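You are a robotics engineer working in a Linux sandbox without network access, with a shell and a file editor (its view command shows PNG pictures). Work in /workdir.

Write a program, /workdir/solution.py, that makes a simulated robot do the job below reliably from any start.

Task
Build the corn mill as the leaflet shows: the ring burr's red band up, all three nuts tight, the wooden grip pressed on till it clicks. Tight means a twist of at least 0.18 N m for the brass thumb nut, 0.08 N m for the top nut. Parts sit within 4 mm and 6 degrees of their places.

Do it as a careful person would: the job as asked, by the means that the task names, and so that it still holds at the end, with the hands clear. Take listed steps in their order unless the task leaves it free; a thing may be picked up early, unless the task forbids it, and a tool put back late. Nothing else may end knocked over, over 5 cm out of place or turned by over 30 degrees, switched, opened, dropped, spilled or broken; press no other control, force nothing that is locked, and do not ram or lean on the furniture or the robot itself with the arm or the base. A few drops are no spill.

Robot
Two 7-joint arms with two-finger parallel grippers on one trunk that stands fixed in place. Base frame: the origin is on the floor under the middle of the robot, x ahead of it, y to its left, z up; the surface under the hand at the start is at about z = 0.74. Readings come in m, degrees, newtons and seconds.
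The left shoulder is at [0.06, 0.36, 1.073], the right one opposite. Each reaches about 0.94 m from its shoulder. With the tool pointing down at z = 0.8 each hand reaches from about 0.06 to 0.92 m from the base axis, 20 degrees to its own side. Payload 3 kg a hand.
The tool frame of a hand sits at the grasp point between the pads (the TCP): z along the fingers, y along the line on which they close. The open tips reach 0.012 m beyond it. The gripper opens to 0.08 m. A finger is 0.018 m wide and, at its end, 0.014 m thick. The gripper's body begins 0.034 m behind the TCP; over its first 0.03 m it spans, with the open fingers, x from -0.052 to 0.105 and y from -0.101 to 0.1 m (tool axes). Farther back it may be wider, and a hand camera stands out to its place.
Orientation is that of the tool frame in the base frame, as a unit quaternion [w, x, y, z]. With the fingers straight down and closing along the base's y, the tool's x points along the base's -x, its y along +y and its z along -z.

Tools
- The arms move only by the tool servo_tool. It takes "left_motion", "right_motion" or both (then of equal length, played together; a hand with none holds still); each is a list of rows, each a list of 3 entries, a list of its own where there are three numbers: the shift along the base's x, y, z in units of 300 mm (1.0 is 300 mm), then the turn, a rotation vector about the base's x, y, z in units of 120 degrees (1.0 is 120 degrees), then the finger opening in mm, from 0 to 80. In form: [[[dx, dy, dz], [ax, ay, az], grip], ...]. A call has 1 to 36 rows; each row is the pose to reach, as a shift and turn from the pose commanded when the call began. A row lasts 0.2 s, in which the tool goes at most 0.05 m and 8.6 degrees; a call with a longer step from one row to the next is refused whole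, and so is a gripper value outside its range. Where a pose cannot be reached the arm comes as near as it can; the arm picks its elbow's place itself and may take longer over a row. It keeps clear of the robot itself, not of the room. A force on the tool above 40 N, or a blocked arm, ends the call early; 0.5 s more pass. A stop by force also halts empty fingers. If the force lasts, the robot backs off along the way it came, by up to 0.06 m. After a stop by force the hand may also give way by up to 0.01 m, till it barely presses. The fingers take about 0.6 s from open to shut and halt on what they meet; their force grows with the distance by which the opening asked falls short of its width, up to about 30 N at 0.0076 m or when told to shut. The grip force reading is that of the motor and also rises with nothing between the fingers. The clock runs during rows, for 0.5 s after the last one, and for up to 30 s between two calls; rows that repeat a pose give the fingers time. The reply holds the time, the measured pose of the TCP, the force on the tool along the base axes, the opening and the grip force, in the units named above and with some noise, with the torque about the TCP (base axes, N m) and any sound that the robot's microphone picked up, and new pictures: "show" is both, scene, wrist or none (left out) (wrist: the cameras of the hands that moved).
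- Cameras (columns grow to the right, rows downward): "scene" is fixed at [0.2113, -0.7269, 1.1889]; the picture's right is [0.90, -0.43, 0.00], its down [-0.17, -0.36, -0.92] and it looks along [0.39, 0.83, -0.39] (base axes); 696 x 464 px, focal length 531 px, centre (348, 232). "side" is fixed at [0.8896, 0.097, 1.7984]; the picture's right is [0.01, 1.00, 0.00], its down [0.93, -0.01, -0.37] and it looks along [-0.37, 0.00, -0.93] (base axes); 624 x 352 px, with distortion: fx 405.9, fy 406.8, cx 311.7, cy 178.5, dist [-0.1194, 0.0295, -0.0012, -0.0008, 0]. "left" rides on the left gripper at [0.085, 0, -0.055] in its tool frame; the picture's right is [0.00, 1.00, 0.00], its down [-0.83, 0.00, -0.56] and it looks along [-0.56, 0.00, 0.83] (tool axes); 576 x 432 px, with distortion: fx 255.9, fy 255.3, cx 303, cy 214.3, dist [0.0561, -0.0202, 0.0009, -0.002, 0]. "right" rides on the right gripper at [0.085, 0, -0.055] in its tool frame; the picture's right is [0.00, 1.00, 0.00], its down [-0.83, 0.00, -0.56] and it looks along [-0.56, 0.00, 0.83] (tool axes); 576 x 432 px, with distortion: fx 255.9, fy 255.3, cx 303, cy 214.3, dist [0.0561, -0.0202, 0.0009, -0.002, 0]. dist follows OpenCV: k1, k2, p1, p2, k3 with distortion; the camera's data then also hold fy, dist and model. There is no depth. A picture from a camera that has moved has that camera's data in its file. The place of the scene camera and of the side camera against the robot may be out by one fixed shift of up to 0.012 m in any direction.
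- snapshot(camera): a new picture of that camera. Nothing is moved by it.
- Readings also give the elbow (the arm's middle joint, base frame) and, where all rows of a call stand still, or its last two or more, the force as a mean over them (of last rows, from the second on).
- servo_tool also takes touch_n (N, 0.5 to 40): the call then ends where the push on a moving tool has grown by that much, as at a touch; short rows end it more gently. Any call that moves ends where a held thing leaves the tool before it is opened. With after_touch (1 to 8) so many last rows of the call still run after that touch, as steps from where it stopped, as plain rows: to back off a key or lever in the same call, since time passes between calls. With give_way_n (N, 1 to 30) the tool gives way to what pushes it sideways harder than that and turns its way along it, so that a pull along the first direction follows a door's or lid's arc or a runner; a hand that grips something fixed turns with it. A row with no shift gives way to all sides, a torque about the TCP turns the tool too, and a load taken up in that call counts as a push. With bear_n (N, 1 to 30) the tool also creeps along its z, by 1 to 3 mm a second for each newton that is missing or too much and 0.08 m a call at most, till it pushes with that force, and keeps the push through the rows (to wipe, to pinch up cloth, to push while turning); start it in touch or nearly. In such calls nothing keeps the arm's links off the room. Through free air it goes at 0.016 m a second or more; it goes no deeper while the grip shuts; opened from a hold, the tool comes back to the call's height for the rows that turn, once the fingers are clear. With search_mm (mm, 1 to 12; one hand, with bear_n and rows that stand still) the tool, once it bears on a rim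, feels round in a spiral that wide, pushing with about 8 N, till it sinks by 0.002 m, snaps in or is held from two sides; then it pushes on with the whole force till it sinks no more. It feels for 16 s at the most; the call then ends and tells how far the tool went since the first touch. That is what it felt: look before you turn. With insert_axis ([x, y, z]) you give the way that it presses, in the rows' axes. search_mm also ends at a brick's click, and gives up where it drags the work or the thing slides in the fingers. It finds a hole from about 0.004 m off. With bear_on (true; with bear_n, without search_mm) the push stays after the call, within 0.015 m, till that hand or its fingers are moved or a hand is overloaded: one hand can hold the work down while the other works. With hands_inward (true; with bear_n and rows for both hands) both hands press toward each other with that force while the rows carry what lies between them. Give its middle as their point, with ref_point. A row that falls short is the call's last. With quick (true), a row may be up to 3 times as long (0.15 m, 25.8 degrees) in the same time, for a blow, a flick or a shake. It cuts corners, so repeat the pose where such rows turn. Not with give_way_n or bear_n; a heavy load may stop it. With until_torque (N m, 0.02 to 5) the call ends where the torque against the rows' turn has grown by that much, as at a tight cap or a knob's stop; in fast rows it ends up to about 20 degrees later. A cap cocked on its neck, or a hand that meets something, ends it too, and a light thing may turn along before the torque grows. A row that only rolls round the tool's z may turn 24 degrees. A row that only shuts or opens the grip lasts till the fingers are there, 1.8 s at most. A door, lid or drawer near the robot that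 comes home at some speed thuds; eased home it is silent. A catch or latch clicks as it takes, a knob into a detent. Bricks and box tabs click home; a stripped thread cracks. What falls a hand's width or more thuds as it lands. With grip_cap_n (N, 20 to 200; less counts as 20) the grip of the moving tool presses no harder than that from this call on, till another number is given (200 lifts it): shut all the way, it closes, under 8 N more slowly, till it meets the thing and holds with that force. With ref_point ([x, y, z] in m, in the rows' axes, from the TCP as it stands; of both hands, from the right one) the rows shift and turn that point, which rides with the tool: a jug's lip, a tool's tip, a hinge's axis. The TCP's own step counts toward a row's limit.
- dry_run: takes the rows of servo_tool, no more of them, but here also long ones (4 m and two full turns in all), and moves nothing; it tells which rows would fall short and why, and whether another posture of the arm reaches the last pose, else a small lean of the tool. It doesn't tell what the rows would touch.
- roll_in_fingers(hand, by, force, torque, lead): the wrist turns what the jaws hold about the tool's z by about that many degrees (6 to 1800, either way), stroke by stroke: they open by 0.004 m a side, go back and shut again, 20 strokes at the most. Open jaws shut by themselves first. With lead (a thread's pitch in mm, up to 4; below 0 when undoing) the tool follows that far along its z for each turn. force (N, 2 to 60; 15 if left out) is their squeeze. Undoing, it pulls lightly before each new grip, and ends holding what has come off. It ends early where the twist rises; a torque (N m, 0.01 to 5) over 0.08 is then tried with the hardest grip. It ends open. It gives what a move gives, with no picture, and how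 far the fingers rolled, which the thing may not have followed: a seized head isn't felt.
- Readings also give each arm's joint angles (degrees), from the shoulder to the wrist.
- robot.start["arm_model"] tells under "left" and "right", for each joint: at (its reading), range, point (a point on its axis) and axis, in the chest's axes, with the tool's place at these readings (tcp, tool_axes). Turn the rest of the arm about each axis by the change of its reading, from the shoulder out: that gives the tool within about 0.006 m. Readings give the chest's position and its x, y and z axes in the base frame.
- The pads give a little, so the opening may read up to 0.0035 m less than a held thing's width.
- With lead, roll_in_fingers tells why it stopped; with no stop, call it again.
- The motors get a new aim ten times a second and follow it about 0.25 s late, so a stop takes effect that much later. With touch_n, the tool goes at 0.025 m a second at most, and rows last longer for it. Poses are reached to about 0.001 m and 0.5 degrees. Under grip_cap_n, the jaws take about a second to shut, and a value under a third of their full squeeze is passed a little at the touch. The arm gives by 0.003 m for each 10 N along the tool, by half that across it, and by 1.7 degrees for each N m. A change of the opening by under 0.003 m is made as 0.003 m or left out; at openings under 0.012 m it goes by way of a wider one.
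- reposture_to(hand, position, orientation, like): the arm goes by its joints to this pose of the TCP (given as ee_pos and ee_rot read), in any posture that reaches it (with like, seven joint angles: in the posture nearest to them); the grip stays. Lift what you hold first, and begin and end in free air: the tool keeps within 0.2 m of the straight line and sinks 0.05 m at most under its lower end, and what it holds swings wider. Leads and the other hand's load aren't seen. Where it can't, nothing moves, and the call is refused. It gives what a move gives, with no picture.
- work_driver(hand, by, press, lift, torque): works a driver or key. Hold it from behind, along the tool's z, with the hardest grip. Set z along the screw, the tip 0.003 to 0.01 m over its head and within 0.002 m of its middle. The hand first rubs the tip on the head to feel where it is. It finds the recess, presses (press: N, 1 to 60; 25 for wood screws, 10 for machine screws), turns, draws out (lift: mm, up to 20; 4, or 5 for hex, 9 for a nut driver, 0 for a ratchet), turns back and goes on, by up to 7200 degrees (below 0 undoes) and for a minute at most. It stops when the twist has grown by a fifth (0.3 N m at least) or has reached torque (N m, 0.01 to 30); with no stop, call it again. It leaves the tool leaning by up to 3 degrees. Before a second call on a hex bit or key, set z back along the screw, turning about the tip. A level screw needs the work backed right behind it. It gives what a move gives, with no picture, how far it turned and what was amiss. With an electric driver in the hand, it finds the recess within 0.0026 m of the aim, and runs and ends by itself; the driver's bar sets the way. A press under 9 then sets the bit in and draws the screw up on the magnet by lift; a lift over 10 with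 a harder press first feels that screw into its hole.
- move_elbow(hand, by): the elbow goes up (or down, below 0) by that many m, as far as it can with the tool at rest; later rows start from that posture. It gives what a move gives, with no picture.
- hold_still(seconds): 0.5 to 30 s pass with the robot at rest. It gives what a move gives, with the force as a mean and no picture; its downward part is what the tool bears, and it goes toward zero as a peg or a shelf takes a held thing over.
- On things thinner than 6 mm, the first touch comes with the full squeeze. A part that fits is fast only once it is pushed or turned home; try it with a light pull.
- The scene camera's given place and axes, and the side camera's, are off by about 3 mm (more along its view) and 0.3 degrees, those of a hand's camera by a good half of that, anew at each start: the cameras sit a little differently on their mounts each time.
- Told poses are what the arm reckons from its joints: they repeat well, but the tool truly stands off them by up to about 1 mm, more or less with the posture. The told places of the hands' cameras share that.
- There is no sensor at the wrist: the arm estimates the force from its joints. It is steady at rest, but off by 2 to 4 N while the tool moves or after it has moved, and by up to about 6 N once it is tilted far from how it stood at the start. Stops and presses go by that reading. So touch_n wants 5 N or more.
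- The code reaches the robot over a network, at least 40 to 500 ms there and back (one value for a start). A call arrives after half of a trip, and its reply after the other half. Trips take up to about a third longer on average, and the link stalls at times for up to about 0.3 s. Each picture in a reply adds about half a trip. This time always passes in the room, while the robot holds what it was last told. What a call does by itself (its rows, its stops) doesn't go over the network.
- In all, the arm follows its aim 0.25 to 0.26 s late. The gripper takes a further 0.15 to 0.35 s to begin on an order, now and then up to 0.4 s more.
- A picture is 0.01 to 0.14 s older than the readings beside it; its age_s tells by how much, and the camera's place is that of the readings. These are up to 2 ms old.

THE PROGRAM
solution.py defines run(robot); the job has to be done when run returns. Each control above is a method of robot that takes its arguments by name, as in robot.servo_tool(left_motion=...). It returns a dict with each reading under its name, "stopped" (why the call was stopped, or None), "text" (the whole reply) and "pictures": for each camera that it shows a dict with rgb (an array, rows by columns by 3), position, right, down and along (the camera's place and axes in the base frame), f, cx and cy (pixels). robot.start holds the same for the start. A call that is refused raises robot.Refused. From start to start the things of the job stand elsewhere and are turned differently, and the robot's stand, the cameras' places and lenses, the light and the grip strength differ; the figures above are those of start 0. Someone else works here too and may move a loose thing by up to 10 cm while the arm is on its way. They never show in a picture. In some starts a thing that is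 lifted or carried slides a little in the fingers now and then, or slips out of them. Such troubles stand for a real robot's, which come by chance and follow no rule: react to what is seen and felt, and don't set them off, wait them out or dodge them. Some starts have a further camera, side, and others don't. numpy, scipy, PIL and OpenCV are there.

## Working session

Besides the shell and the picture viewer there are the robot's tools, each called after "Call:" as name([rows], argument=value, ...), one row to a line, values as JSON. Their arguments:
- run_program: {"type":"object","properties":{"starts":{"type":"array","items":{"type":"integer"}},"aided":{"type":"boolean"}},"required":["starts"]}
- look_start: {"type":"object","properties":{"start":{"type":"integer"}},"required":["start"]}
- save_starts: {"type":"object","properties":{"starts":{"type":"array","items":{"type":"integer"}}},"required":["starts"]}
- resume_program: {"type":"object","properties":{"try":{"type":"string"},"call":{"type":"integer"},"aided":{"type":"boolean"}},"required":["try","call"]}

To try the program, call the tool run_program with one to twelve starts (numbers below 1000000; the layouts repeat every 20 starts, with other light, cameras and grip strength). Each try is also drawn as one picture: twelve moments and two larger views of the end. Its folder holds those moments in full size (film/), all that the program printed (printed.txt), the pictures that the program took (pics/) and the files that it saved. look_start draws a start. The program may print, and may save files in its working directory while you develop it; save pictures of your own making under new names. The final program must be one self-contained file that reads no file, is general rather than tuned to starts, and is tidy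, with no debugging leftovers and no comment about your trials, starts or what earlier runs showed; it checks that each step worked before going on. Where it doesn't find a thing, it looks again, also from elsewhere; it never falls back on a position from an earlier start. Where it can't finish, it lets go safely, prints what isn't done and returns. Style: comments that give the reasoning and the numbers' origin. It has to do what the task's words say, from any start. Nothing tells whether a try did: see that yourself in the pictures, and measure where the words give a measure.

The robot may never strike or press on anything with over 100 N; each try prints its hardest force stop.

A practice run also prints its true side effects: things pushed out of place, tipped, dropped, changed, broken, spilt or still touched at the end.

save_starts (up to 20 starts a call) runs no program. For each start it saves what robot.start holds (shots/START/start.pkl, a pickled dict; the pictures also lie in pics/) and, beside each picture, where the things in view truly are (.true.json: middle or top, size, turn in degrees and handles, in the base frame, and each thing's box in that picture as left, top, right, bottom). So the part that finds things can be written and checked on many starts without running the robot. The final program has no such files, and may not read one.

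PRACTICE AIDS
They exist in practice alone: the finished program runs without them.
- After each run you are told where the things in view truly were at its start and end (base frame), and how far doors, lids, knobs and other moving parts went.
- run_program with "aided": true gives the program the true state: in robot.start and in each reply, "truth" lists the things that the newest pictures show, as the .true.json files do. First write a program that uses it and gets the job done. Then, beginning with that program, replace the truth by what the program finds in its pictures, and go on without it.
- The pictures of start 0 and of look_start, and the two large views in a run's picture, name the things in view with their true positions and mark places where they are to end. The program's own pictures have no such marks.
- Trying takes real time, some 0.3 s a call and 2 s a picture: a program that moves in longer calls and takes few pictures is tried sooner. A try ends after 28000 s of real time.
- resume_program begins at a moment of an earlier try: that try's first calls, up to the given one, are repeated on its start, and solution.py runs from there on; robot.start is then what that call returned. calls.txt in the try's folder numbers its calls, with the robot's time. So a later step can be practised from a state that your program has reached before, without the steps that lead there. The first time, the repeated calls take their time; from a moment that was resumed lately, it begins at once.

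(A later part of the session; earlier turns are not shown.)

```bash
cd /workdir; cat src/c_arms.py src/d_planner.py
```

```text
# ---------------------------------------------------------------- the arms

TOUCH = 6  # N; the force reading is off by up to 4 N while the arm moves


class Trouble(Exception):
    """A step didn't work; the message says how."""


class Slip(Trouble):
    """The held part has left the fingers."""


class Kinematics:
    """One arm's geometry, from the axes that the robot tells. Joint angles are in radians; all works on batches."""

    def __init__(self, model, chest):
        self.at = np.radians(model["at"])
        self.low, self.high = np.radians(model["range"]).T
        self.points = np.array(model["point"]) + chest
        self.axes = unit(np.array(model["axis"], float))
        self.mirror = np.sign(self.axes[0, 2])  # the left arm is the right one's mirror image
        self.column = np.linspace(self.points[0], self.points[0] - 0.3 * UP, 7)  # what the shoulder stands on
        self.cross = np.array([np.cross(np.eye(3), axis) for axis in self.axes])
        self.tool = moved(np.eye(4), np.array(model["tcp"]) + chest)
        self.tool[:3, :3] = Rotation.from_matrix(np.array(model["tool_axes"]).T).as_matrix()

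    def chain(self, joints):
        """The tool's pose, and each joint's point and axis."""
        angle = (np.atleast_2d(joints) - self.at)[..., None, None]
        steps = np.tile(np.eye(4), angle.shape[:2] + (1, 1))
        steps[..., :3, :3] += np.sin(angle) * self.cross + (1 - np.cos(angle)) * (self.cross @ self.cross)
        steps[..., :3, 3] = self.points - (steps[..., :3, :3] @ self.points[..., None])[..., 0]
        for joint in range(1, 7):
            steps[:, joint] = steps[:, joint - 1] @ steps[:, joint]
        points = (steps[..., :3, :3] @ self.points[..., None])[..., 0] + steps[..., :3, 3]
        return steps[:, 6] @ self.tool, points, (steps[..., :3, :3] @ self.axes[..., None])[..., 0]

    def jacobian(self, joints):
        """The tool's pose and how it follows the joints; a radian of turn weighs like 0.3 m."""
        tool, points, axes = self.chain(joints)
        return tool, np.concatenate([np.cross(axes, tool[:, None, :3, 3] - points), 0.3 * axes], 2).transpose(0, 2, 1)

    def solve(self, poses, seeds, rounds=25, relax=0.0):
        """Damped least squares. With relax, the spare freedom takes the joints off their limits."""
        joints = np.array(seeds, float)
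        middle, half = (self.high + self.low) / 2, (self.high - self.low) / 2
        for count in range(rounds):
            tool, jacobian = self.jacobian(joints)
            twist = Rotation.from_matrix(poses[:, :3, :3] @ tool[:, :3, :3].transpose(0, 2, 1)).as_rotvec()
            error = np.c_[poses[:, :3, 3] - tool[:, :3, 3], 0.3 * twist]
            wish = -((joints - middle) / half) ** 7 * relax * (count < rounds - 6)
            rest = error[..., None] - jacobian @ wish[..., None]
            back = jacobian.transpose(0, 2, 1)
            change = wish + (back @ np.linalg.solve(jacobian @ back + 1e-4 * np.eye(6), rest))[..., 0]
            change /= np.maximum(1, np.abs(change).max(1) / 0.35)[:, None]
            joints = np.clip(joints + change, self.low, self.high)
        return joints, np.linalg.norm(error, axis=1) < 1 * MM

    def strain(self, joints):
        """How awkward postures are: near a joint's limit, a singularity or the arm's own links. About 0 is easy."""
        joints = np.atleast_2d(joints)
        room = np.degrees(np.minimum(joints - self.low, self.high - joints))
        tool, jacobian = self.jacobian(joints)
        weakest = np.linalg.svd(jacobian, compute_uv=False)[:, -1]
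        return ((np.maximum(0, 1 - room / 22) ** 2).sum(1) * 6 + np.maximum(0, 1 - weakest / 0.09) ** 2 * 8
                + 0.35 * joints[:, 2] ** 2 + 0.2 * joints[:, 4] ** 2)

    def postures(self, poses):
        """Six postures for each pose, in six blocks, and their strains (infinite where the pose wasn't reached)."""
        away = poses[:, :3, 3] - self.points[0]
        bearing = np.arctan2(away[:, 1], away[:, 0]) * self.mirror
        # The search starts with the elbow up or swung to either side, and the last joint wound either way.
        seeds = np.radians([[swing, 15, -swing, 130, 0, 45, roll] for swing in (0, -55, 55) for roll in (-140, 40)])
        seeds = (seeds[:, None] + bearing[:, None] * np.eye(7)[0]).reshape(-1, 7)
        joints, reached = self.solve(np.tile(poses, (6, 1, 1)), np.clip(seeds, self.low, self.high), 45, 0.5)
        return joints, np.where(reached, self.strain(joints), np.inf)

    def easiest(self, pose):
        joints, strain = self.postures(pose[None])
        return joints[strain.argmin()]

    def links(self, joints):
        """Centres of the balls that wrap the arm from its shoulder to its last joint.

        Shoulder and elbow are over 0.2 m wide, and the forearm passes the wrist on the inner side, 0.13 m out.
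        """
        tool, points, axes = self.chain(joints)
        shoulder, upper, elbow, wrist, flange = (points[:, joint] for joint in (1, 2, 3, 4, 6))
        ahead, inward = self.mirror * axes[:, 4], self.mirror * axes[:, 5]
        corners = np.stack([shoulder - 0.07 * axes[:, 1], shoulder + 0.07 * axes[:, 1], shoulder, upper,
                            elbow - 0.055 * axes[:, 3], elbow + 0.055 * axes[:, 3], wrist - 0.31 * ahead, wrist,
                            wrist - 0.2 * ahead + 0.03 * inward, wrist + 0.075 * inward, wrist,
                            flange - 0.14 * tool[:, :3, 2]], 1)
        return np.concatenate(np.linspace(corners[:, :-1], corners[:, 1:], 7), 1)

    def balls(self, joints):
        """Centres of balls that wrap the whole arm in one posture, with its column and its hand."""
        hand = apply(self.chain(joints)[0][0], hand_shape(80).outline[::50])
        return np.vstack([self.column, self.links(joints)[0], hand])


class Arm:
    """One arm with its hand. All moves are worked out from the measured pose."""

    def __init__(self, robot, side, readings):
        self.robot, self.side, self.readings = robot, side, readings
        self.kinematics = Kinematics(robot.start["arm_model"][side], np.array(robot.start["chest position"]))
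        self.grip = 80.0  # the opening asked for, mm
        self.held = None  # the part in the fingers
        self.clicked = False  # the microphone picked up a snap
        self.berth = 0.0  # the extra room that its links are given, once they have touched something
        # Where it waits: out on its own side, where the other arm never needs to go.
        sign = -self.kinematics.mirror
        self.parking = self.kinematics.easiest(moved(hand_down(45 * sign), [0.30, 0.70 * sign, 1.15]))

    def reading(self, name):
        return np.array(self.readings[f"{self.side}_{name}"], float)

    @property
    def pose(self):
        pose = moved(np.eye(4), self.reading("ee_pos"))
        pose[:3, :3] = Rotation.from_quat(np.roll(self.reading("ee_rot"), -1)).as_matrix()
        return pose

    @property
    def joints(self):
        return np.radians(self.reading("joint angles"))

    @property
    def opening(self):
        return float(self.reading("gripper_width")) / MM

    @property
    def force(self):
        """The force on the tool, in N. Its zero drifts by a few N from posture to posture."""
        return self.reading("contact_force")

    @property
    def push(self):
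        return self.force[2]

    def call(self, control, **arguments):
        reply = getattr(self.robot, control)(**arguments)
        self.readings.update(reply)
        self.clicked |= bool(re.search("heard.*(snap|click)", reply["text"]))
        if self.held and (self.opening < 1.5 or "left the tool" in (reply["stopped"] or "")):
            part, self.held = self.held, None
            part.lose()
            raise Slip(f"the {part.name} slipped out of the fingers")
        if "leant on" in reply["text"]:
            self.berth += 10 * MM
            raise Trouble(f"the {self.side} arm touched something")
        return reply

    def servo(self, rows, **options):
        """Rows of (shift in m, rotation vector in degrees). Tells whether a stop that the options ask for came."""
        motion = [[list(offset / 0.3), list(twist / 120), float(self.grip)] for offset, twist in rows]
        try:
            stopped = self.call("servo_tool", **{f"{self.side}_motion": motion}, **options)["stopped"]
        except self.robot.Refused as refusal:
            raise Trouble(f"the {self.side} arm can't move so") from refusal
        if stopped and not options:
            raise Trouble(f"the {self.side} arm was stopped: {stopped}")
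        return bool(stopped)

    def move(self, target, step=20.0, **options):
        """Goes straight to a pose, by `step` mm a row (0.2 s)."""
        offset, twist = target[:3, 3] - self.pose[:3, 3], rotation_between(self.pose, target)
        count = max(1, math.ceil(max(np.linalg.norm(offset) / MM / step, np.linalg.norm(twist) / min(8, step))))
        for done in range(0, count, 36):
            shares = np.arange(1, min(36, count - done) + 1) / count
            if self.servo([(offset * share, twist * share) for share in shares], **options):
                return True
        return False

    def put(self, pose, step=20.0, **options):
        """Moves so that the held part gets to a pose."""
        return self.move(pose @ inverse(self.held.offset), step, **options)

    def advance(self, target, step=4.0):
        """Moves till it meets something, and tells the mm that are left. A first stop may be the reading's drift."""
        if self.move(target, step, touch_n=TOUCH) and gap(self.pose, target) > 3 * MM:
            self.move(moved(self.pose, 1.5 * MM * unit(self.pose[:3, 3] - target[:3, 3])))
            self.move(target, step, touch_n=TOUCH)
        return gap(self.pose, target) / MM

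    def lower(self, goal, searches=2):
        """Lowers the held part to a pose. Where it lands on a rim, the hand feels round for the hole."""
        part, free = self.held, self.push
        for left in range(searches, -1, -1):
            self.advance(goal @ inverse(part.offset), 3)
            if part.pose[2, 3] - goal[2, 3] < 3.5 * MM:
                return True
            if left:
                self.stay(3, bear_n=9, search_mm=4, insert_axis=[0, 0, -1])
                self.unload(free)
                goal = moved(part.pose, UP * min(0, goal[2, 3] - part.pose[2, 3]))
        return False

    def roll(self, degrees, step=24.0, sink=0.0, **options):
        """Turns the downward tool clockwise as seen from above, going down by `sink` mm meanwhile."""
        if count := math.ceil(abs(degrees) / step):
            shares, axis = np.arange(1, count + 1) / count, self.pose[:3, 2]
            self.servo([(axis * sink * MM * share, axis * degrees * share) for share in shares], **options)

    def nudge(self, offset, **options):
        """Shifts the arm's aim by a few mm, however far the tool follows."""
        if np.any(offset):
            self.servo([(offset * MM * share, np.zeros(3)) for share in (0.5, 1)], **options)

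    def stay(self, rows=1, **options):
        return self.servo([(np.zeros(3), np.zeros(3))] * rows, **options)

        self.grip = min(80.0, opening)
        self.stay(2)

    def let_go(self, opening, base=None):
        """Opens the fingers; the part stays on the table, or on another thing."""
        self.held.ride_on(base)
        self.held = None
        self.set_grip(opening)

    def press(self, force, free):
        """Shifts the arm's aim till the downward tool pushes with a force. `free` is the reading in free air."""
        for _ in range(6):
            missing = force + self.force - free
            if np.linalg.norm(missing) < 2.5:
                break
            self.nudge(np.clip(missing * [0.25, 0.25, 0.42], -7, 7))  # mm for each N: the give of arm and pads

    def unload(self, free):
        """Rises till the push is back at what it read in free air. The arm gives by 0.3 mm for each N."""
        for _ in range(8):
            if self.push < free + 3.5:
                break
            self.nudge(UP * min(0.3 * (self.push - free), 5))

    def reposture(self, joints):
        pose = self.kinematics.chain(joints)[0][0]
        orientation = np.roll(Rotation.from_matrix(pose[:3, :3]).as_quat(), 1)
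        stopped = self.call("reposture_to", hand=self.side, position=list(pose[:3, 3]), orientation=list(orientation),
                            like=list(np.degrees(joints)))["stopped"]
        if stopped:
            raise Trouble(f"the {self.side} arm was stopped on its way: {stopped}")


# ---------------------------------------------------------------- what stands where, and ways among it

@dataclass(eq=False)
class Thing:
    name: str
    shape: Shape
    tint: tuple = None  # see Picture.tints
    symmetry: int = 0  # after how many degrees about its axis it is as before; 0 if it is round
    holds: tuple = ()  # how the hand can take it
    slides: tuple = ()  # how the hand can slide it over the table, where it can't take it
    base: object = None  # the thing or the arm that it rides on; None on the table
    offset: np.ndarray = None  # its pose in the axes of that

    def __post_init__(self):
        self.lost = self.offset is None  # it has to be looked for
        self.stand = self.base  # what it is put back on; None for the table

    @property
    def pose(self):
        if self.base is None:
            return self.offset
        return None if self.base.pose is None else self.base.pose @ self.offset

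    @pose.setter
    def pose(self, pose):
        self.offset = pose if self.base is None else inverse(self.base.pose) @ pose

    @property
    def root(self):
        """The lowest thing of the stack that it is in."""
        return self.base.root if isinstance(self.base, Thing) else self

    @property
    def turns(self):
        """The turns about its axis that make no difference to it."""
        return [turn("z", yaw) for yaw in range(0, 360, self.symmetry or 15)]

    def ride_on(self, base):
        pose, self.base = self.pose, base
        self.pose = pose

    def lose(self):
        """It has to be sought on the table, under where it was."""
        self.offset, self.base, self.lost = on_table(*self.pose[:2, 3], yaw_of(self.pose)), None, True


@dataclass
class Option:
    """A way that an arm can go."""
    cost: float
    arm: Arm
    number: int  # which of the ways that were offered
    way: list  # the tool's poses
    joints: np.ndarray  # the posture at its start
    sweep: list  # (shape, pose) of the hand and its load along it
    blockers: list  # what has to be moved first


FAR = 40 * MM  # clearances beyond this are all the same
LINK_RADIUS = 60 * MM
SELF_GAP = 29 * MM  # the robot refuses postures in which it comes nearer to itself


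def apart(shape, pose, other, other_pose):
    """Distance between two shapes, up to FAR."""
    relative = inverse(other_pose) @ pose
    middle = apply(relative, shape.middle)
    if np.linalg.norm(middle - np.clip(middle, other.low, other.high)) > shape.radius + FAR:
        return FAR
    return min(other.nearest(apply(relative, shape.outline), FAR),
               shape.nearest(apply(inverse(relative), other.outline), FAR))


class Planner:
    """Clearances in the room, and travel by ways that keep them."""

    def __init__(self, arms, things, mill):
        self.arms, self.things, self.mill = arms, things, mill

    def other(self, arm):
        return next(each for each in self.arms if each is not arm)

    def standing(self, ignore=()):
        ignore = [*ignore, *(arm.held for arm in self.arms)]
        return [t for t in self.things if t.pose is not None and t not in ignore and t.root not in ignore]

    def room(self, shape, pose, ignore=()):
        """Distance of a shape from the nearest thing."""
        return min([FAR] + [apart(shape, pose, t.shape, t.pose) for t in self.standing(ignore)])

    @staticmethod
    def height(shape, pose):
        return (shape.outline @ pose[2, :3]).min() + pose[2, 3] - TABLE

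    def link_room(self, arm, joints, parked=False):
        """For each posture: how far the links are from the table and the things, and the arm from the other one."""
        far, other = LINK_RADIUS + 2 * FAR, self.other(arm)
        tools, balls = arm.kinematics.chain(joints)[0], arm.kinematics.links(joints)
        things = [t.shape.nearest(apply(inverse(t.pose), balls), far) for t in self.standing()]
        outer = np.min([*things, balls[..., 2].min(1) - TABLE], 0) - arm.berth
        its = other.kinematics.balls(other.parking if parked else other.joints)
        in_hand = (np.vstack([its, arm.kinematics.column]) - tools[:, None, :3, 3]) @ tools[:, :3, :3]
        inner = np.minimum(hand_shape(80).nearest(in_hand, far),
                           cdist(balls.reshape(-1, 3), its).reshape(len(balls), -1).min(1) - LINK_RADIUS)
        # The robot itself guards the gap between its arms, so a third of the room does there.
        return np.minimum(outer - LINK_RADIUS, 3 * (inner - LINK_RADIUS - SELF_GAP))

    def travel_room(self, arm, joints):
        """The least clearance of the whole arm with its load."""
        tool = arm.kinematics.chain(joints)[0][0]
        shapes = [(hand_shape(round(arm.opening)), tool)]
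        shapes += [(arm.held.shape, tool @ arm.held.offset)] if arm.held else []
        return min([*self.link_room(arm, joints)] + [min(self.room(*placed), self.height(*placed)) for placed in shapes])

    def passable(self, arm, start, end, end_rooms):
        """Can the joints turn evenly from one posture to another?

        25 mm of room are asked, except near ends that have less themselves.
        """
        count = 3 + int(np.abs(end - start).max() / math.radians(4))
        path = np.linspace(start, end, count)
        places = arm.kinematics.chain(path)[0][:, :3, 3]
        for index in sorted(range(1, count - 1), key=lambda i: -(i & -i)):  # coarse steps first
            asked = min(0.7 * room + 0.08 * np.linalg.norm(places[index] - at)
                        for room, at in zip(end_rooms, places[[0, -1]]))
            if self.travel_room(arm, path[index]) < min(asked, 25 * MM):
                return False
        return True

    def hops(self, arm, start, end):
        """The robot turns its joints evenly only if the tool stays near the straight line, so long ways are halved."""
        places = arm.kinematics.chain(np.linspace(start, end, 9))[0][:, :3, 3]
        bulge = np.linalg.norm(places - np.linspace(places[0], places[-1], 9), axis=1).max()
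        sink = min(places[0, 2], places[-1, 2]) - places[:, 2].min()
        if bulge < 0.12 and sink < 0.03 and np.abs(end - start).max() < math.radians(200):
            return [end]
        return self.hops(arm, start, (start + end) / 2) + self.hops(arm, (start + end) / 2, end)

    @staticmethod
    def ladder(arm, joints):
        """Postures with the tool higher and higher over its place, or as near to that as the arm gets."""
        kinematics = arm.kinematics
        pose, rungs = kinematics.chain(joints)[0][0], [joints]
        for rise in np.arange(0.05, max(0.06, TABLE + 0.45 - pose[2, 3]), 0.06):
            joints = kinematics.solve(moved(pose, UP * rise)[None], joints[None], 10)[0][0]
            rungs.append(np.clip(joints, kinematics.low + 0.08, kinematics.high - 0.08))
        return rungs

    def route(self, arm, goal):
        """The shortest free way to a posture, by the ladders over both ends and their middle, or with the arm drawn in.

        Only the links on what is so far the shortest way get checked.
        """
        start = arm.joints
        ladders = [self.ladder(arm, joints) for joints in (start, goal, (start + goal) / 2)]
        drawn_in = [np.r_[ladder[0][0], np.radians([-10, 0, 120, 0, 70]), ladder[0][6]] for ladder in ladders]
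        nodes = np.array([start, goal] + [rung for ladder in ladders for rung in ladder[1:]] + drawn_in)
        rooms = np.array([self.travel_room(arm, joints) for joints in nodes])
        usable = (rooms > np.clip(0.7 * rooms[:2].min(), 0, 25 * MM)) | (np.arange(len(nodes)) < 2)
        nodes, rooms = nodes[usable], rooms[usable]
        lengths = np.abs(nodes[:, None] - nodes).max(2) + 0.7  # each hop also takes time to start and stop
        checked = set()
        while True:
            total, previous = dijkstra(lengths, indices=1, return_predecessors=True)
            if np.isinf(total[0]):
                return None
            path = [0]
            while path[-1] != 1:
                path.append(previous[path[-1]])
            for a, b in zip(path, path[1:]):
                if (a, b) not in checked and not self.passable(arm, nodes[a], nodes[b], rooms[[a, b]]):
                    lengths[a, b] = lengths[b, a] = np.inf
                    break
                checked.add((a, b))
            else:
                return [hop for a, b in zip(path, path[1:]) for hop in self.hops(arm, nodes[a], nodes[b])]

    def hop(self, arm, joints, splits=2):
        """The robot refuses a few hops that look fine from here; those are tried in halves."""
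        try:
            arm.reposture(joints)
        except arm.robot.Refused as refusal:
            if not splits:
                raise Trouble(f"the {arm.side} arm can't go there") from refusal
            self.hop(arm, (arm.joints + joints) / 2, splits - 1)
            self.hop(arm, joints, splits - 1)

    def travel(self, arm, goal):
        route = self.route(arm, goal)
        if route is None:
            raise Trouble(f"no free way for the {arm.side} arm")
        for joints in route:
            self.hop(arm, joints)

    def park(self, arm):
        if np.abs(arm.joints - arm.parking).max() > 0.1:
            self.travel(arm, arm.parking)

    def start(self, option):
        """Takes an arm to the start of its way, and the other one out of it."""
        self.park(self.other(option.arm))
        self.travel(option.arm, option.joints)

    def postures_along(self, arm, ways):
        """For each way of tool poses: the best posture to start it in, and what the worst moment of it then costs."""
        kinematics = arm.kinematics
        starts, costs = [], []
        # Near the shoulder a posture may serve one end of a way only, so it is sought from both ends.
        for order in (slice(None), slice(None, None, -1)):
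            joints, cost = kinematics.postures(ways[:, order][:, 0])
            poses, postures = np.tile(ways, (6, 1, 1, 1)).transpose(1, 0, 2, 3), [joints]
            for targets in poses[order][1:]:
                joints, reached = kinematics.solve(targets, postures[-1], 12)
                smooth = reached & (np.abs(joints - postures[-1]).max(1) < math.radians(40))
                cost = np.where(smooth, np.maximum(cost, kinematics.strain(joints)), np.inf)
                postures.append(joints)
            postures, alive = postures[order], cost < np.inf
            if alive.any():
                above = [kinematics.solve(shift(z=z) @ poses[0], postures[0], 6)[0] for z in (55, 130)]
                room = np.min([self.link_room(arm, each[alive], parked=True) for each in above + postures], 0)
                cost[alive] += np.where(room > 4 * MM, 8 * np.maximum(0, 1 - room / (30 * MM)) ** 2, np.inf)
            starts.append(postures[0])
            costs.append(cost)
        starts, costs = np.reshape(starts, (-1, len(ways), 7)), np.reshape(costs, (-1, len(ways)))
        return starts[costs.argmin(0), np.arange(len(ways))], costs.min(0)

    def rate(self, way, opening, load=None, ignore=(), movable=()):
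        """A way's cost, sweep and blockers. Room costs nothing from 12 mm on; under 1.5 mm the way is blocked."""
        hand = hand_shape(round(opening))
        if self.height(hand, way[-1]) < 1 * MM:
            return np.inf, [], []
        poses = [between(start, end, share) for start, end in pairwise(way[::-1])
                 for share in np.linspace(0, 1, 2 + int(gap(start, end) / (25 * MM)))]
        hands = [(hand, pose) for pose in poses]
        sweep = hands + ([(load[0], pose @ load[1]) for pose in poses] if load else [])
        fitting = load and (way[-1] @ load[1])[2, 3] > TABLE + 3 * MM  # then the load is meant to touch the mill
        least, blockers = FAR, []
        for thing in sorted(self.standing(ignore), key=lambda thing: thing.root in movable):
            room, pose = FAR, thing.pose
            for placed in hands if fitting and thing.root is self.mill else sweep:
                room = min(room, apart(*placed, thing.shape, pose))
                if room < 1.5 * MM:
                    break
            if thing.root in movable and room < 4 * MM:  # it may have been seen from afar only
                blockers.append(thing.root)
            elif room < 1.5 * MM:
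                return np.inf, [], []
            else:
                least = min(least, room)
        return 8 * max(0.0, 1 - least / (12 * MM)) ** 2 + 15 * len(blockers), sweep, blockers

    def options(self, arms, ways, opening, load=None, ignore=(), movable=()):
        """The ways (lists of tool poses) that an arm can go, the cheapest first. A load is (shape, pose in hand)."""
        rated = [self.rate(way, opening, load, ignore, movable) for way in ways]
        free, found = [number for number, (cost, *_) in enumerate(rated) if cost < np.inf], []
        for arm in arms if free else ():
            for number, joints, strain in zip(free, *self.postures_along(arm, np.array(ways)[free])):
                cost, sweep, blockers = rated[number]
                if strain < np.inf:
                    cost += strain + 0.1 * np.abs(joints - arm.joints).max()
                    found.append(Option(cost, arm, number, ways[number], joints, sweep, blockers))
        return sorted(found, key=lambda option: option.cost)
```

```bash
cd /workdir; cat src/e_fit.py; 
```

```text
# ---------------------------------------------------------------- pictures, and shapes fitted to their edges

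class Picture:
    """A camera's picture. `covers` lists (shape, pose) of what may stand between the camera and a thing."""

    def __init__(self, shot, pose, covers=()):
        self.rgb = shot["rgb"].astype(np.float32)
        self.pose, self.eye, self.covers = pose, pose[:3, 3], list(covers)
        # The told centre counts from the frame's corner, the arrays from the middle of the first pixel.
        self.lens = np.array([[shot["f"], 0, shot["cx"] - 0.5], [0, shot.get("fy", shot["f"]), shot["cy"] - 0.5],
                              [0, 0, 1]])
        self.distortion = np.array(shot.get("dist", np.zeros(5)), float)
        self.size = np.array(self.rgb.shape[1::-1])
        self.spread = {}

    def project(self, points):
        local = (points - self.eye) @ self.pose[:3, :3]
        depth = np.maximum(local[..., 2], 1e-3)
        x, y = local[..., 0] / depth, local[..., 1] / depth
        k1, k2, p1, p2, k3 = self.distortion
        r2 = np.minimum(x * x + y * y, 3)  # far outside the picture the lens model would fold back
        scale = 1 + r2 * (k1 + r2 * (k2 + r2 * k3))
        bent = np.stack([x * scale + 2 * p1 * x * y + p2 * (r2 + 2 * x * x),
                         y * scale + 2 * p2 * x * y + p1 * (r2 + 2 * y * y)], -1)
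        return bent * np.diag(self.lens)[:2] + self.lens[:2, 2]

    def on_plane(self, pixels, height):
        """Where the pixels' rays meet a level plane."""
        flat = cv2.undistortPoints(np.array(pixels, float).reshape(-1, 1, 2), self.lens, self.distortion)[:, 0]
        rays = np.c_[flat, np.ones(len(flat))] @ self.pose[:3, :3].T
        return self.eye + rays * (height - self.eye[2]) / np.minimum(rays[:, 2:], -1e-3)

    def pixel_size(self, point):
        return np.linalg.norm(point - self.eye) / self.lens[0, 0]

    def shows(self, points, covers=()):
        """Which points lie in the frame with nothing in front of them."""
        pixels = self.project(points)
        seen = ((pixels > 4) & (pixels < self.size - 5)).all(1) & ((points - self.eye) @ self.pose[:3, 2] > 0.02)
        for shape, pose in [*self.covers, *covers]:
            back = inverse(pose)
            seen[seen] = ~shape.hides(apply(back, points[seen]), apply(back, self.eye), 1 * MM)
        return seen

    @staticmethod
    def sample(image, pixels):
        flat = pixels.reshape(-1, pixels.shape[-2], 2).astype(np.float32)
        found = cv2.remap(image, flat, None, cv2.INTER_LINEAR, borderMode=cv2.BORDER_REPLICATE)
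        return found.reshape(pixels.shape[:-1] + image.shape[2:])

    def painted(self, placed):
        """The pixels that some (shape, pose) cover, each of their solids taken as convex."""
        mask = np.zeros(self.rgb.shape[:2], np.uint8)
        for shape, pose in placed:
            for points in shape.hulls:
                points = apply(pose, points)
                points = points[(points - self.eye) @ self.pose[:3, 2] > 0.01]
                if len(points):
                    cv2.fillConvexPoly(mask, cv2.convexHull(np.rint(self.project(points)).astype(np.int32)), 1)
        return cv2.dilate(mask, np.ones((5, 5), np.uint8)) > 0

    @cached_property
    def ground(self):
        """For each pixel the point of the table's plane behind it."""
        pixels = np.indices(self.size).T
        return self.on_plane(pixels, TABLE).reshape(self.rgb.shape)

    @cached_property
    def tints(self):
        """log(red / green) and log(blue / green) of each pixel: its colour without its brightness."""
        logs = np.log(cv2.GaussianBlur(self.rgb, (0, 0), 1) + 8)
        return logs[..., ::2] - logs[..., 1:2]

    @cached_property
    def slopes(self):
        """The change of colour per pixel, to the right and downward, as a share of the brightness thereabouts."""
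        smooth = cv2.GaussianBlur(self.rgb, (0, 0), 0.6)
        level = cv2.GaussianBlur(self.rgb.mean(2), (0, 0), 5)[..., None] + 40
        return [cv2.Scharr(smooth, -1, *way, scale=1 / 32) / level for way in ((1, 0), (0, 1))]

    def contrast(self, pixels, normals):
        """How strongly an edge with that normal shows at the pixels; an edge that runs otherwise counts for nothing."""
        right, down = (self.sample(slope, pixels) for slope in self.slopes)
        across = np.linalg.norm(right * normals[..., :1] + down * normals[..., 1:], axis=-1)
        along = np.linalg.norm(right * normals[..., 1:] - down * normals[..., :1], axis=-1)
        return across, across > 2 * along

    @cached_property
    def ridges(self):
        """The sharp edges, thinned to lines, with strengths up to 255, sorted into eight maps by their direction."""
        right, down = self.slopes
        angle = 0.5 * np.arctan2(2 * (right * down).sum(2), (right * right - down * down).sum(2))
        size = np.sqrt((right * right + down * down).sum(2))
        grid, normal = np.indices(size.shape)[::-1].transpose(1, 2, 0), np.stack([np.cos(angle), np.sin(angle)], -1)
        crest = size >= np.maximum(self.sample(size, grid + normal), self.sample(size, grid - normal))
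        strength = np.where(crest, clarity(size), 0)
        off = np.abs(wrap(np.degrees(angle) - 22.5 * np.arange(8)[:, None, None], 180))
        return (255 * strength * np.clip((33 - off) / 15, 0, 1)).astype(np.uint8)

    def nearness(self, radius):
        """`ridges`, spread so that an edge still counts half at `radius` pixels from it."""
        if radius not in self.spread:
            kernel = cv2.getStructuringElement(cv2.MORPH_ELLIPSE, (2 * radius + 1,) * 2)
            maps = [cv2.GaussianBlur(cv2.dilate(ridge, kernel), (0, 0), 0.6 * radius) for ridge in self.ridges]
            self.spread[radius] = np.array(maps)
        return self.spread[radius]


def clarity(contrast):
    """0 for the slopes of grain and soft shadows, toward 1 for the edges of things."""
    return contrast ** 2 / (contrast ** 2 + 0.04 ** 2)


class Outline:
    """The edges of a shape that a picture should show while the shape is near the given pose."""

    def __init__(self, picture, shape, pose, covers=(), spacing=3.0):
        self.picture = picture
        step = 0.7 * spacing * picture.pixel_size(apply(pose, shape.middle))
        eye = apply(inverse(pose), picture.eye)
        edges = shape.edges(eye, step)
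        # Edges that point away from the camera are thinned out, so that each pixel of an edge counts alike.
        ends = picture.project(apply(pose, np.stack([edges[:, :3], edges[:, :3] + step * edges[:, 3:]])))
        lengths = np.minimum(np.linalg.norm(ends[1] - ends[0], axis=1) / spacing, 1)
        edges = edges[np.diff(np.floor(np.cumsum(lengths)), prepend=0) > 0]
        edges = edges[picture.shows(apply(pose, edges[:, :3]), covers)]
        self.edges = edges[~shape.hides(edges[:, :3], eye, -0.1 * MM)]

    def __len__(self):
        return len(self.edges)

    def draw(self, pose):
        """The edges' pixels and normals in the picture."""
        pixels = self.picture.project(apply(pose, self.edges[:, :3]))
        ahead = self.picture.project(apply(pose, self.edges[:, :3] + 0.1 * MM * self.edges[:, 3:]))
        return pixels, unit(ahead - pixels)[:, ::-1] * [1, -1]

    def find(self, pose, reach):
        """For each point the offset (pixels) along its normal to the likeliest edge, and how clear that edge is."""
        pixels, normals = self.draw(pose)
        steps = np.arange(-reach - 0.5, reach + 0.6, 0.5)
        across, straight = self.picture.contrast(pixels[:, None] + steps[:, None] * normals[:, None], normals[:, None])
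        before, here, after = across[:, :-2], across[:, 1:-1], across[:, 2:]
        clear = clarity(here) * ((here >= before) & (here > after) & straight[:, 1:-1])
        best = np.arange(len(pixels)), (clear * np.exp(-(steps[1:-1] / reach) ** 2)).argmax(1)
        bend = np.minimum(before[best] - 2 * here[best] + after[best], -1e-9)
        return steps[1:-1][best[1]] + np.clip(0.25 * (before[best] - after[best]) / bend, -0.25, 0.25), clear[best]


def nudged(pose, change, frame):
    """The pose, shifted (mm) and turned (degrees) by six numbers along and about the axes of a frame."""
    step = shift(*change[:3])
    step[:3, :3] = Rotation.from_rotvec(change[3:], degrees=True).as_matrix()
    return frame @ step @ inverse(frame) @ pose


@dataclass
class Fit:
    pose: np.ndarray
    support: float  # the share of the expected edges that the pictures do show
    points: int  # how many edge points were expected


def support_of(found):
    return found.support


def fit(shape, pose, pictures, spread, covers=(), frame=None, prior=None, reaches=(4, 3, 2, 1.5, 1.5)):
    """Moves a shape till its edges lie on those in the pictures.

    `spread` tells how far (mm, degrees) it may well be from `prior` along and about each axis of `frame`, 0 for not
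    at all. Both are the first pose unless they are given.
    """
    prior = pose if prior is None else prior
    frame = prior if frame is None else frame
    spread = np.array(spread, float)
    free = np.flatnonzero(spread)
    offset = inverse(frame) @ pose @ inverse(prior) @ frame
    change = np.r_[offset[:3, 3] / MM, Rotation.from_matrix(offset[:3, :3]).as_rotvec(degrees=True)]
    for count, reach in enumerate(reaches):
        if count % 3 == 0:
            outlines = [o for o in (Outline(picture, shape, pose, covers) for picture in pictures) if len(o)]
            if not outlines:
                return Fit(pose, 0.0, 0)
        slopes = []
        for outline in outlines:
            pixels, normals = outline.draw(pose)
            tried = [outline.draw(nudged(prior, change + 0.05 * np.eye(6)[axis], frame))[0] for axis in free]
            slopes.append((((np.array(tried) - pixels) / 0.05) * normals).sum(2).T)
        slopes = np.vstack(slopes)
        offsets, clear = np.hstack([outline.find(pose, reach) for outline in outlines])
        step = np.zeros(len(free))
        for width in (reach, reach / 2, reach / 3):
            # Neighbouring points err alike, so each weighs as if it were good to 2 pixels only.
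            weights = clear / (1 + ((offsets - slopes @ step) / width) ** 2) ** 2 / 2 ** 2
            step = np.linalg.solve((slopes.T * weights) @ slopes + np.diag(spread[free] ** -2),
                                   (slopes.T * weights) @ offsets - change[free] / spread[free] ** 2)
        change[free] += step
        pose = nudged(prior, change, frame)
    return Fit(pose, float(np.mean(clear * np.exp(-((offsets - slopes @ step) / 1.2) ** 2))), len(clear))


def scan(shape, pose, pictures, reach, step, yaws=(0,), covers=(), axes=np.eye(3)[:2], pivot=None):
    """Tries a shape all over a grid (mm, along two axes) and at several yaws. Gives the pose that meets most edges."""
    pivot = apply(pose, shape.middle) if pivot is None else pivot
    steps = np.arange(-round(reach / step), round(reach / step) + 1) * step * MM
    offsets = np.stack(np.meshgrid(steps, steps), -1).reshape(-1, 2) @ axes
    offsets = offsets[np.linalg.norm(offsets, axis=1) < (reach + step / 2) * MM]
    scores, drawn_at = [], None
    for yaw in yaws:
        turned = spun(pose, yaw, pivot)
        if drawn_at is None or abs(yaw - drawn_at) > 20:
            outlines = [o for o in (Outline(picture, shape, turned, covers, 5) for picture in pictures) if len(o)]
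            drawn_at = yaw
        total = np.zeros(len(offsets))
        for outline in outlines:
            picture, middle = outline.picture, apply(turned, shape.middle)
            maps = picture.nearness(max(1, round(0.6 * step * MM / picture.pixel_size(middle))))
            pixels, normals = outline.draw(turned)
            way = np.rint(np.arctan2(normals[:, 1], normals[:, 0]) / (np.pi / 8)).astype(int) % 8
            points = apply(turned, outline.edges[:, :3])
            slopes = np.stack([picture.project(points + MM * axis) - pixels for axis in np.eye(3)]) / MM
            places = pixels + (offsets @ slopes.reshape(3, -1)).reshape(len(offsets), -1, 2)
            places = np.clip(places + 0.5, 0, picture.size - 1).astype(int)
            total += maps[way, places[..., 1], places[..., 0]].sum(1)
        scores.append(total / (10 + sum(map(len, outlines))))
    yaw, offset = np.unravel_index(np.argmax(scores), np.shape(scores))
    return moved(spun(pose, yaws[yaw], pivot), offsets[offset])
```

```bash
cd /workdir; cat src/f_eyes.py
```

```text
# ---------------------------------------------------------------- finding things

CELL = 5 * MM  # the maps of the table are made of such cells
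CELLS = np.stack(np.meshgrid(np.arange(0, 1.3, CELL), np.arange(-1, 1, CELL), TABLE, indexing="ij"), -1)[:, :, 0]
FOUND = 0.3  # the support from which a fit counts; right fits get 0.45 to 0.85
SEATED = 0.4  # a part that sits askew on its seat still gets about 0.3
SURE = 0.55  # no wrong fit gets this much


def map_table(pictures):
    """Two maps: where some picture shows the commonest colour before the robot, and where any looks at all."""
    bare, viewed = np.zeros((2, *CELLS.shape[:2]), bool)
    for picture in pictures:
        pixels = picture.project(CELLS)
        seen = ((pixels > 0) & (pixels < picture.size - 1)).all(2)
        seen &= picture.sample(np.float32(picture.painted(picture.covers)), pixels) == 0
        tints = picture.sample(picture.tints, pixels)
        usual = np.median(tints[seen & (np.abs(CELLS[..., :2] - [0.55, 0]) < [0.2, 0.5]).all(2)], 0)
        bare |= seen & (np.linalg.norm(tints - usual, axis=2) < 0.11)
        viewed |= seen
    return bare, viewed


def find_table(bare, viewed):
    """The low and high corner of the work top, which stands square to the robot: the best run of bare strips."""
    corners = np.array([[0.4, -0.45], [0.7, 0.45]])
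    for axis in (1, 0):
        band = (CELLS[..., 1 - axis] > corners[0, 1 - axis]) & (CELLS[..., 1 - axis] < corners[1, 1 - axis])
        share = (bare & band).sum(1 - axis) / np.maximum((viewed & band).sum(1 - axis), 1)
        balance = np.r_[0, np.cumsum(share - 0.3)]
        end = np.argmax(balance - np.minimum.accumulate(balance))
        corners[:, axis] = CELLS[0, 0, axis] + CELL * np.array([np.argmin(balance[:end]), end - 1])
    return corners


def find_leaflet(bare, table):
    """Roughly where the leaflet stands: a patch of its size that is never seen bare, with bare table before it."""
    around = np.stack(np.meshgrid(*[np.arange(-60, 61) * CELL] * 2, 0, indexing="ij"), -1)[:, :, 0]
    allowed = (CELLS[..., 0] < table[1, 0] - 0.12) & ((CELLS[..., :2] > table[0]) & (CELLS[..., :2] < table[1])).all(2)
    matches = []
    for yaw in range(-135, -44, 3):  # it faces the robot, to be read
        x, y, _ = np.moveaxis(apply(turn("z", -yaw), around) / MM, -1, 0)
        under, near = (abs(x) < 210) & (y > 0) & (y < 120), (abs(x) < 250) & (y > -40) & (y < 80)
        score = cv2.filter2D(np.float32(bare), -1, np.float32(np.where(under, -1, near))) * allowed
        matches.append((score.max(), yaw, tuple(CELLS.reshape(-1, 3)[score.argmax(), :2])))
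    _, yaw, place = max(matches)
    return on_table(*place, yaw)


def likeness(tints, tint):
    """How like a tint others are, from 0 to 1. Glare and shade change a colour's depth far more than its hue."""
    depth = math.hypot(*tint)
    deeper, aside = np.moveaxis((tints - tint) @ np.array([[tint[0], -tint[1]], [tint[1], tint[0]]]) / depth, -1, 0)
    return np.exp(-0.5 * ((deeper / (0.13 + 0.3 * depth)) ** 2 + (aside / (0.1 + 0.08 * depth)) ** 2))


class Eyes:
    """The hands' cameras, and the places of the things as they show them."""

    def __init__(self, robot, arms, things):
        self.things = things
        self.table = None  # the low and high corner of the work top
        self.mounts = {}  # each camera's pose in its tool's axes
        for arm in arms:
            shot = robot.start["pictures"][arm.side]
            told = moved(np.eye(4), shot["position"])
            told[:3, :3] = Rotation.from_matrix(np.array([shot["right"], shot["down"], shot["along"]]).T).as_matrix()
            self.mounts[arm] = inverse(arm.pose) @ told

    def calibrate(self, arm, shots):
        """A camera sits some mm off its told place. Its pictures of its own finger tips tell by how much."""
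        pictures, pads = [Picture(shot, self.mounts[arm]) for shot in shots], pad_edges(arm.opening)
        sight = unit(pads.middle - pictures[0].eye)
        starts = [scan(pads, moved(np.eye(4), depth * MM * sight), pictures, 6, 0.5, axes=across(sight))
                  for depth in np.arange(-6, 6.1, 1.5)]
        found = max((fit(pads, start, pictures, (4, 4, 4, 0, 0, 0), prior=np.eye(4), reaches=(2, 1.5, 1.5))
                     for start in starts), key=support_of)
        self.mounts[arm] = inverse(found.pose) @ self.mounts[arm]

    @staticmethod
    def shoot(arm):
        """A picture is up to 0.14 s older than its readings, so the arm first has to be at rest."""
        arm.call("hold_still", seconds=0.5)
        return arm.call("snapshot", camera=arm.side)["pictures"][arm.side]

    def develop(self, arm, shot, pose):
        return Picture(shot, pose @ self.mounts[arm], [(finger_shape(round(arm.opening)), pose)])

    def look(self, arm):
        shot = self.shoot(arm)
        return self.develop(arm, shot, arm.pose)

    def known(self, but=None):
        """(shape, pose) of the things whose places are known."""
        return [(t.shape, t.pose) for t in self.things if t is not but and not t.root.lost]

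    def covers(self, thing, pose):
        """The other things that are near enough to hide a part of this one."""
        return [(shape, at) for shape, at in self.known(thing)
                if gap(at, pose) < shape.radius + thing.shape.radius + 0.15]

    @staticmethod
    def colour_match(thing, pose, pictures, covers):
        """How well the best third of a thing has its colour; glare may wash out the rest."""
        if thing.tint is None:
            return 1.0
        inside = apply(pose, thing.shape.inside)
        seen = [(picture, inside[picture.shows(inside, covers)]) for picture in pictures]
        tints = [picture.sample(picture.tints, picture.project(points)) for picture, points in seen if len(points)]
        return np.percentile(likeness(np.vstack(tints), thing.tint), 70) if tints else 0.0

    def measure(self, thing, pose, pictures, reach, yaws=(0,)):
        """Fits a thing that stands on the table within `reach` mm of a pose."""
        shape, covers = thing.shape, self.covers(thing, pose)
        probes = apply(pose, shape.inside[::1 + len(shape.inside) // 150])
        views = [picture.shows(probes, covers).mean() / picture.pixel_size(probes.mean(0)) for picture in pictures]
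        pictures = [pictures[index] for index in np.argsort(views)[::-1][:3] if views[index] > 0.3 * max(views)]
        ends = (0, 180) if np.ptp(yaws) > 180 else (0,)  # the crank's two ends look much alike from afar
        while pictures:
            pose = scan(shape, pose, pictures[:2], reach, reach / 6, yaws, covers)
            if reach / 6 * MM < 2 * pictures[0].pixel_size(probes.mean(0)):  # from 2 pixels off, the fit takes over
                break
            reach, yaws = reach / 3, np.linspace(-1, 1, 5) * np.ptp(yaws) / len(yaws) if len(yaws) > 1 else (0,)
        middle = apply(pose, shape.middle)
        fits = [fit(shape, spun(pose, yaw, middle), pictures, (5, 5, 0, 0, 0, 5 if thing.symmetry else 0), covers,
                    frame=moved(np.eye(4), middle)) for yaw in ends]
        found = max(fits, key=support_of)
        found.support *= math.sqrt(0.1 + 0.9 * self.colour_match(thing, found.pose, pictures, covers))
        return found

    def spots(self, thing, pictures):
        """Where the pictures show the thing's colour together with sharp edges, the likeliest places first."""
        found = []
        for picture in pictures:
            on_top = ((picture.ground[..., :2] > self.table[0]) & (picture.ground[..., :2] < self.table[1])).all(2)
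            mask = cv2.erode(np.uint8(on_top), np.ones((7, 7))) * ~picture.painted(self.known() + picture.covers)
            size = thing.shape.radius / (picture.eye[2] - TABLE) * picture.lens[0, 0]
            colour, edges = (cv2.GaussianBlur(cv2.resize(image * mask, None, fx=0.25, fy=0.25,
                                                         interpolation=cv2.INTER_AREA), (0, 0), 0.4 * size / 4)
                             for image in (likeness(picture.tints, thing.tint), picture.ridges.max(0) / 255))
            weight = (colour + 0.1) * np.sqrt(edges * size)
            peaks = np.argwhere((weight == ndimage.maximum_filter(weight, size / 4 + 2)) & (weight > 0.15))
            if len(peaks):
                places = picture.on_plane(peaks[:, ::-1] * 4 + 1.5, TABLE + thing.shape.middle[2])
                found += zip(weight[tuple(peaks.T)], places)
        kept = []
        for _, place in sorted(found, key=lambda spot: -spot[0]):
            if all(np.linalg.norm(place - other) > 0.4 * thing.shape.radius + 5 * MM for other in kept):
                kept.append(place)
        return kept

    def settle(self, thing, pose):
        """Takes a pose for a lost thing's, unless another thing stands there."""
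        if all(apart(thing.shape, pose, shape, at) > -1 * MM and gap(pose, at) > 12 * MM for shape, at in self.known()):
            thing.pose, thing.lost = pose, False

    def search(self, wanted, pictures):
        """Seeks lost things on the table. A sure match is taken at once; doubtful ones compete at the end."""
        matches = []
        for thing in wanted:
            shape = thing.shape
            yaws = np.arange(0, thing.symmetry, 7.5) if thing.symmetry else (0,)
            for place in self.spots(thing, pictures)[:6]:
                pose = moved(np.eye(4), place - shape.middle)
                found = self.measure(thing, pose, pictures, 0.4 * shape.radius / MM + 6, yaws)
                if found.support > FOUND and found.points > 12:
                    matches.append((found, thing))
                    if found.support > SURE:
                        self.settle(thing, found.pose)
                if not thing.lost:
                    break
        for found, thing in sorted(matches, key=lambda match: -match[0].support):
            if thing.lost:
                self.settle(thing, found.pose)

    def confirm(self, thing, picture):
        """Measures a thing on the table anew. If it isn't where it was, the rest of the picture is searched."""
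        yaws = np.degrees(np.linspace(-4, 4, 5) * MM / thing.shape.radius) if thing.symmetry else (0,)
        found = self.measure(thing, thing.pose, [picture], 9, yaws)
        if found.support < SURE:  # a long thing that was shifted along its length still half fits its old place
            found = max(found, self.measure(thing, thing.pose, [picture], 36, 3 * np.array(yaws)), key=support_of)
        thing.lost = found.support < FOUND
        if thing.lost:
            self.search([thing], [picture])
        else:
            thing.pose = found.pose

    def review(self, picture, but):
        """Confirms the other things that stand on the table near the camera and in plain view."""
        for thing in self.things:
            if thing is not but and thing.tint and thing.base is None and not thing.lost:
                points, covers = apply(thing.pose, thing.shape.inside), self.covers(thing, thing.pose)
                if gap(thing.pose, picture.pose) < 0.3 and picture.shows(points, covers).mean() > 0.8:
                    self.confirm(thing, picture)

    def refit(self, thing, picture, spread, start=None, **options):
        """Fits a thing near its pose (see `fit`)."""
        pose = thing.pose
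        return fit(thing.shape, pose if start is None else start, [picture], spread, self.covers(thing, pose),
                   **{"prior": pose, **options})

    def measure_mill(self, body, picture):
        """The body's height is left a little free, to take up what the arm's own reckoning is out by."""
        if len(Outline(picture, body.shape, body.pose, self.covers(body, body.pose))) < 70:
            return  # from close by, the hopper may hide nearly all of it
        self.confirm(body, picture)
        if body.lost:
            raise Trouble("the mill isn't where it was")
        level = on_table(*body.pose[:2, 3], yaw_of(body.pose))
        body.pose = self.refit(body, picture, (3, 3, 0.7, 0, 0, 2), body.pose, prior=level, reaches=(2, 1.5)).pose

    def measure_pin(self, pin, picture):
        """Leans the spindle or a post about its foot, till its top is where the picture shows it, if it does.

        The spindle does lean, by up to 3 mm. And what is measured right beside the fingers is hardly put out by the
        camera's errors.
        """
        pose = pin.pose
        shifted = scan(pin.shape, pose, [picture], 3.5, 0.7, covers=self.covers(pin, pose))
        x, y, _ = np.degrees((inverse(pose) @ shifted)[:3, 3] / (0.85 * pin.shape.high[2]))
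        found = self.refit(pin, picture, (0.3, 0.3, 0, 1, 1, 0), pose @ turn("x", -y) @ turn("y", x),
                           reaches=(2, 1.5, 1.5))
        shows = found.support > FOUND and found.points > 12
        if shows:
            pin.pose = found.pose
        return shows

    def measure_load(self, part, picture):
        """How the held part sits in the fingers. It can slide along the pads and swing about the line between them."""
        pose, tool = part.pose, part.base.pose
        middle = apply(pose, part.shape.middle)
        start = scan(part.shape, pose, [picture], 6, 0.75, axes=across(unit(middle - picture.eye)))
        found = self.refit(part, picture, (3, 0.7, 3, 1, 3, 1 if part.symmetry else 0), start, frame=tool)
        if np.linalg.norm(apply(found.pose, part.shape.middle) - middle) < 2 * MM:
            # It hasn't slid. Then its depth is known better from where it stood than from its size in the picture.
            found = self.refit(part, picture, (0.5, 0.5, 0.5, 0.5, 2, 0.5 if part.symmetry else 0), found.pose,
                               frame=tool, reaches=(2, 1.5))
        if found.support < FOUND:
            raise Trouble(f"the {part.name} doesn't show in the fingers as it should")
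        part.pose = found.pose

    def measure_rise(self, part, picture, way):
        """Seeks a part all along the way (a vector) that it may be short of its seat, and gives the best fit."""
        pose, fits = part.pose, []
        axes = unit(np.array([way, np.cross(way, pose[:3, 3] - picture.eye)]))
        spread = (1, 1, 2, 1.5, 1.5, 1 if part.symmetry else 0) if way[2] > np.hypot(*way[:2]) else (1, 2, 1, 1, 1, 1)
        for share in np.linspace(0, 1, 2 + int(np.linalg.norm(way) / (7 * MM))):
            start = moved(pose, share * way)
            start = scan(part.shape, start, [picture], 4, 1, covers=self.covers(part, pose), axes=axes)
            fits.append(self.refit(part, picture, spread, start, prior=start, reaches=(3, 2, 1.5)))
            if fits[-1].support > SURE and fits[-1].points > 25:
                break
        return max(fits, key=lambda found: found.support * min(found.points, 25))

    def measure_crank(self, crank, picture):
        """Tells whether the crank shows. It may point any way about the spindle, and droops by some degrees."""
        pose = moved(turn("y", 3.5), crank.pose[:3, 3])
        covers = self.covers(crank, pose)
        start = scan(crank.shape, pose, [picture], 1.5, 1.5, np.arange(0, 360, 2), covers, pivot=pose[:3, 3])
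        found = self.refit(crank, picture, (0.7, 0.7, 0.5, 1, 1, 3), start, prior=start)
        # Its hub alone, with some 40 points, fits whichever way it points.
        shows = found.support > SEATED and found.points > 100
        if shows:
            crank.pose = found.pose
        return shows
```

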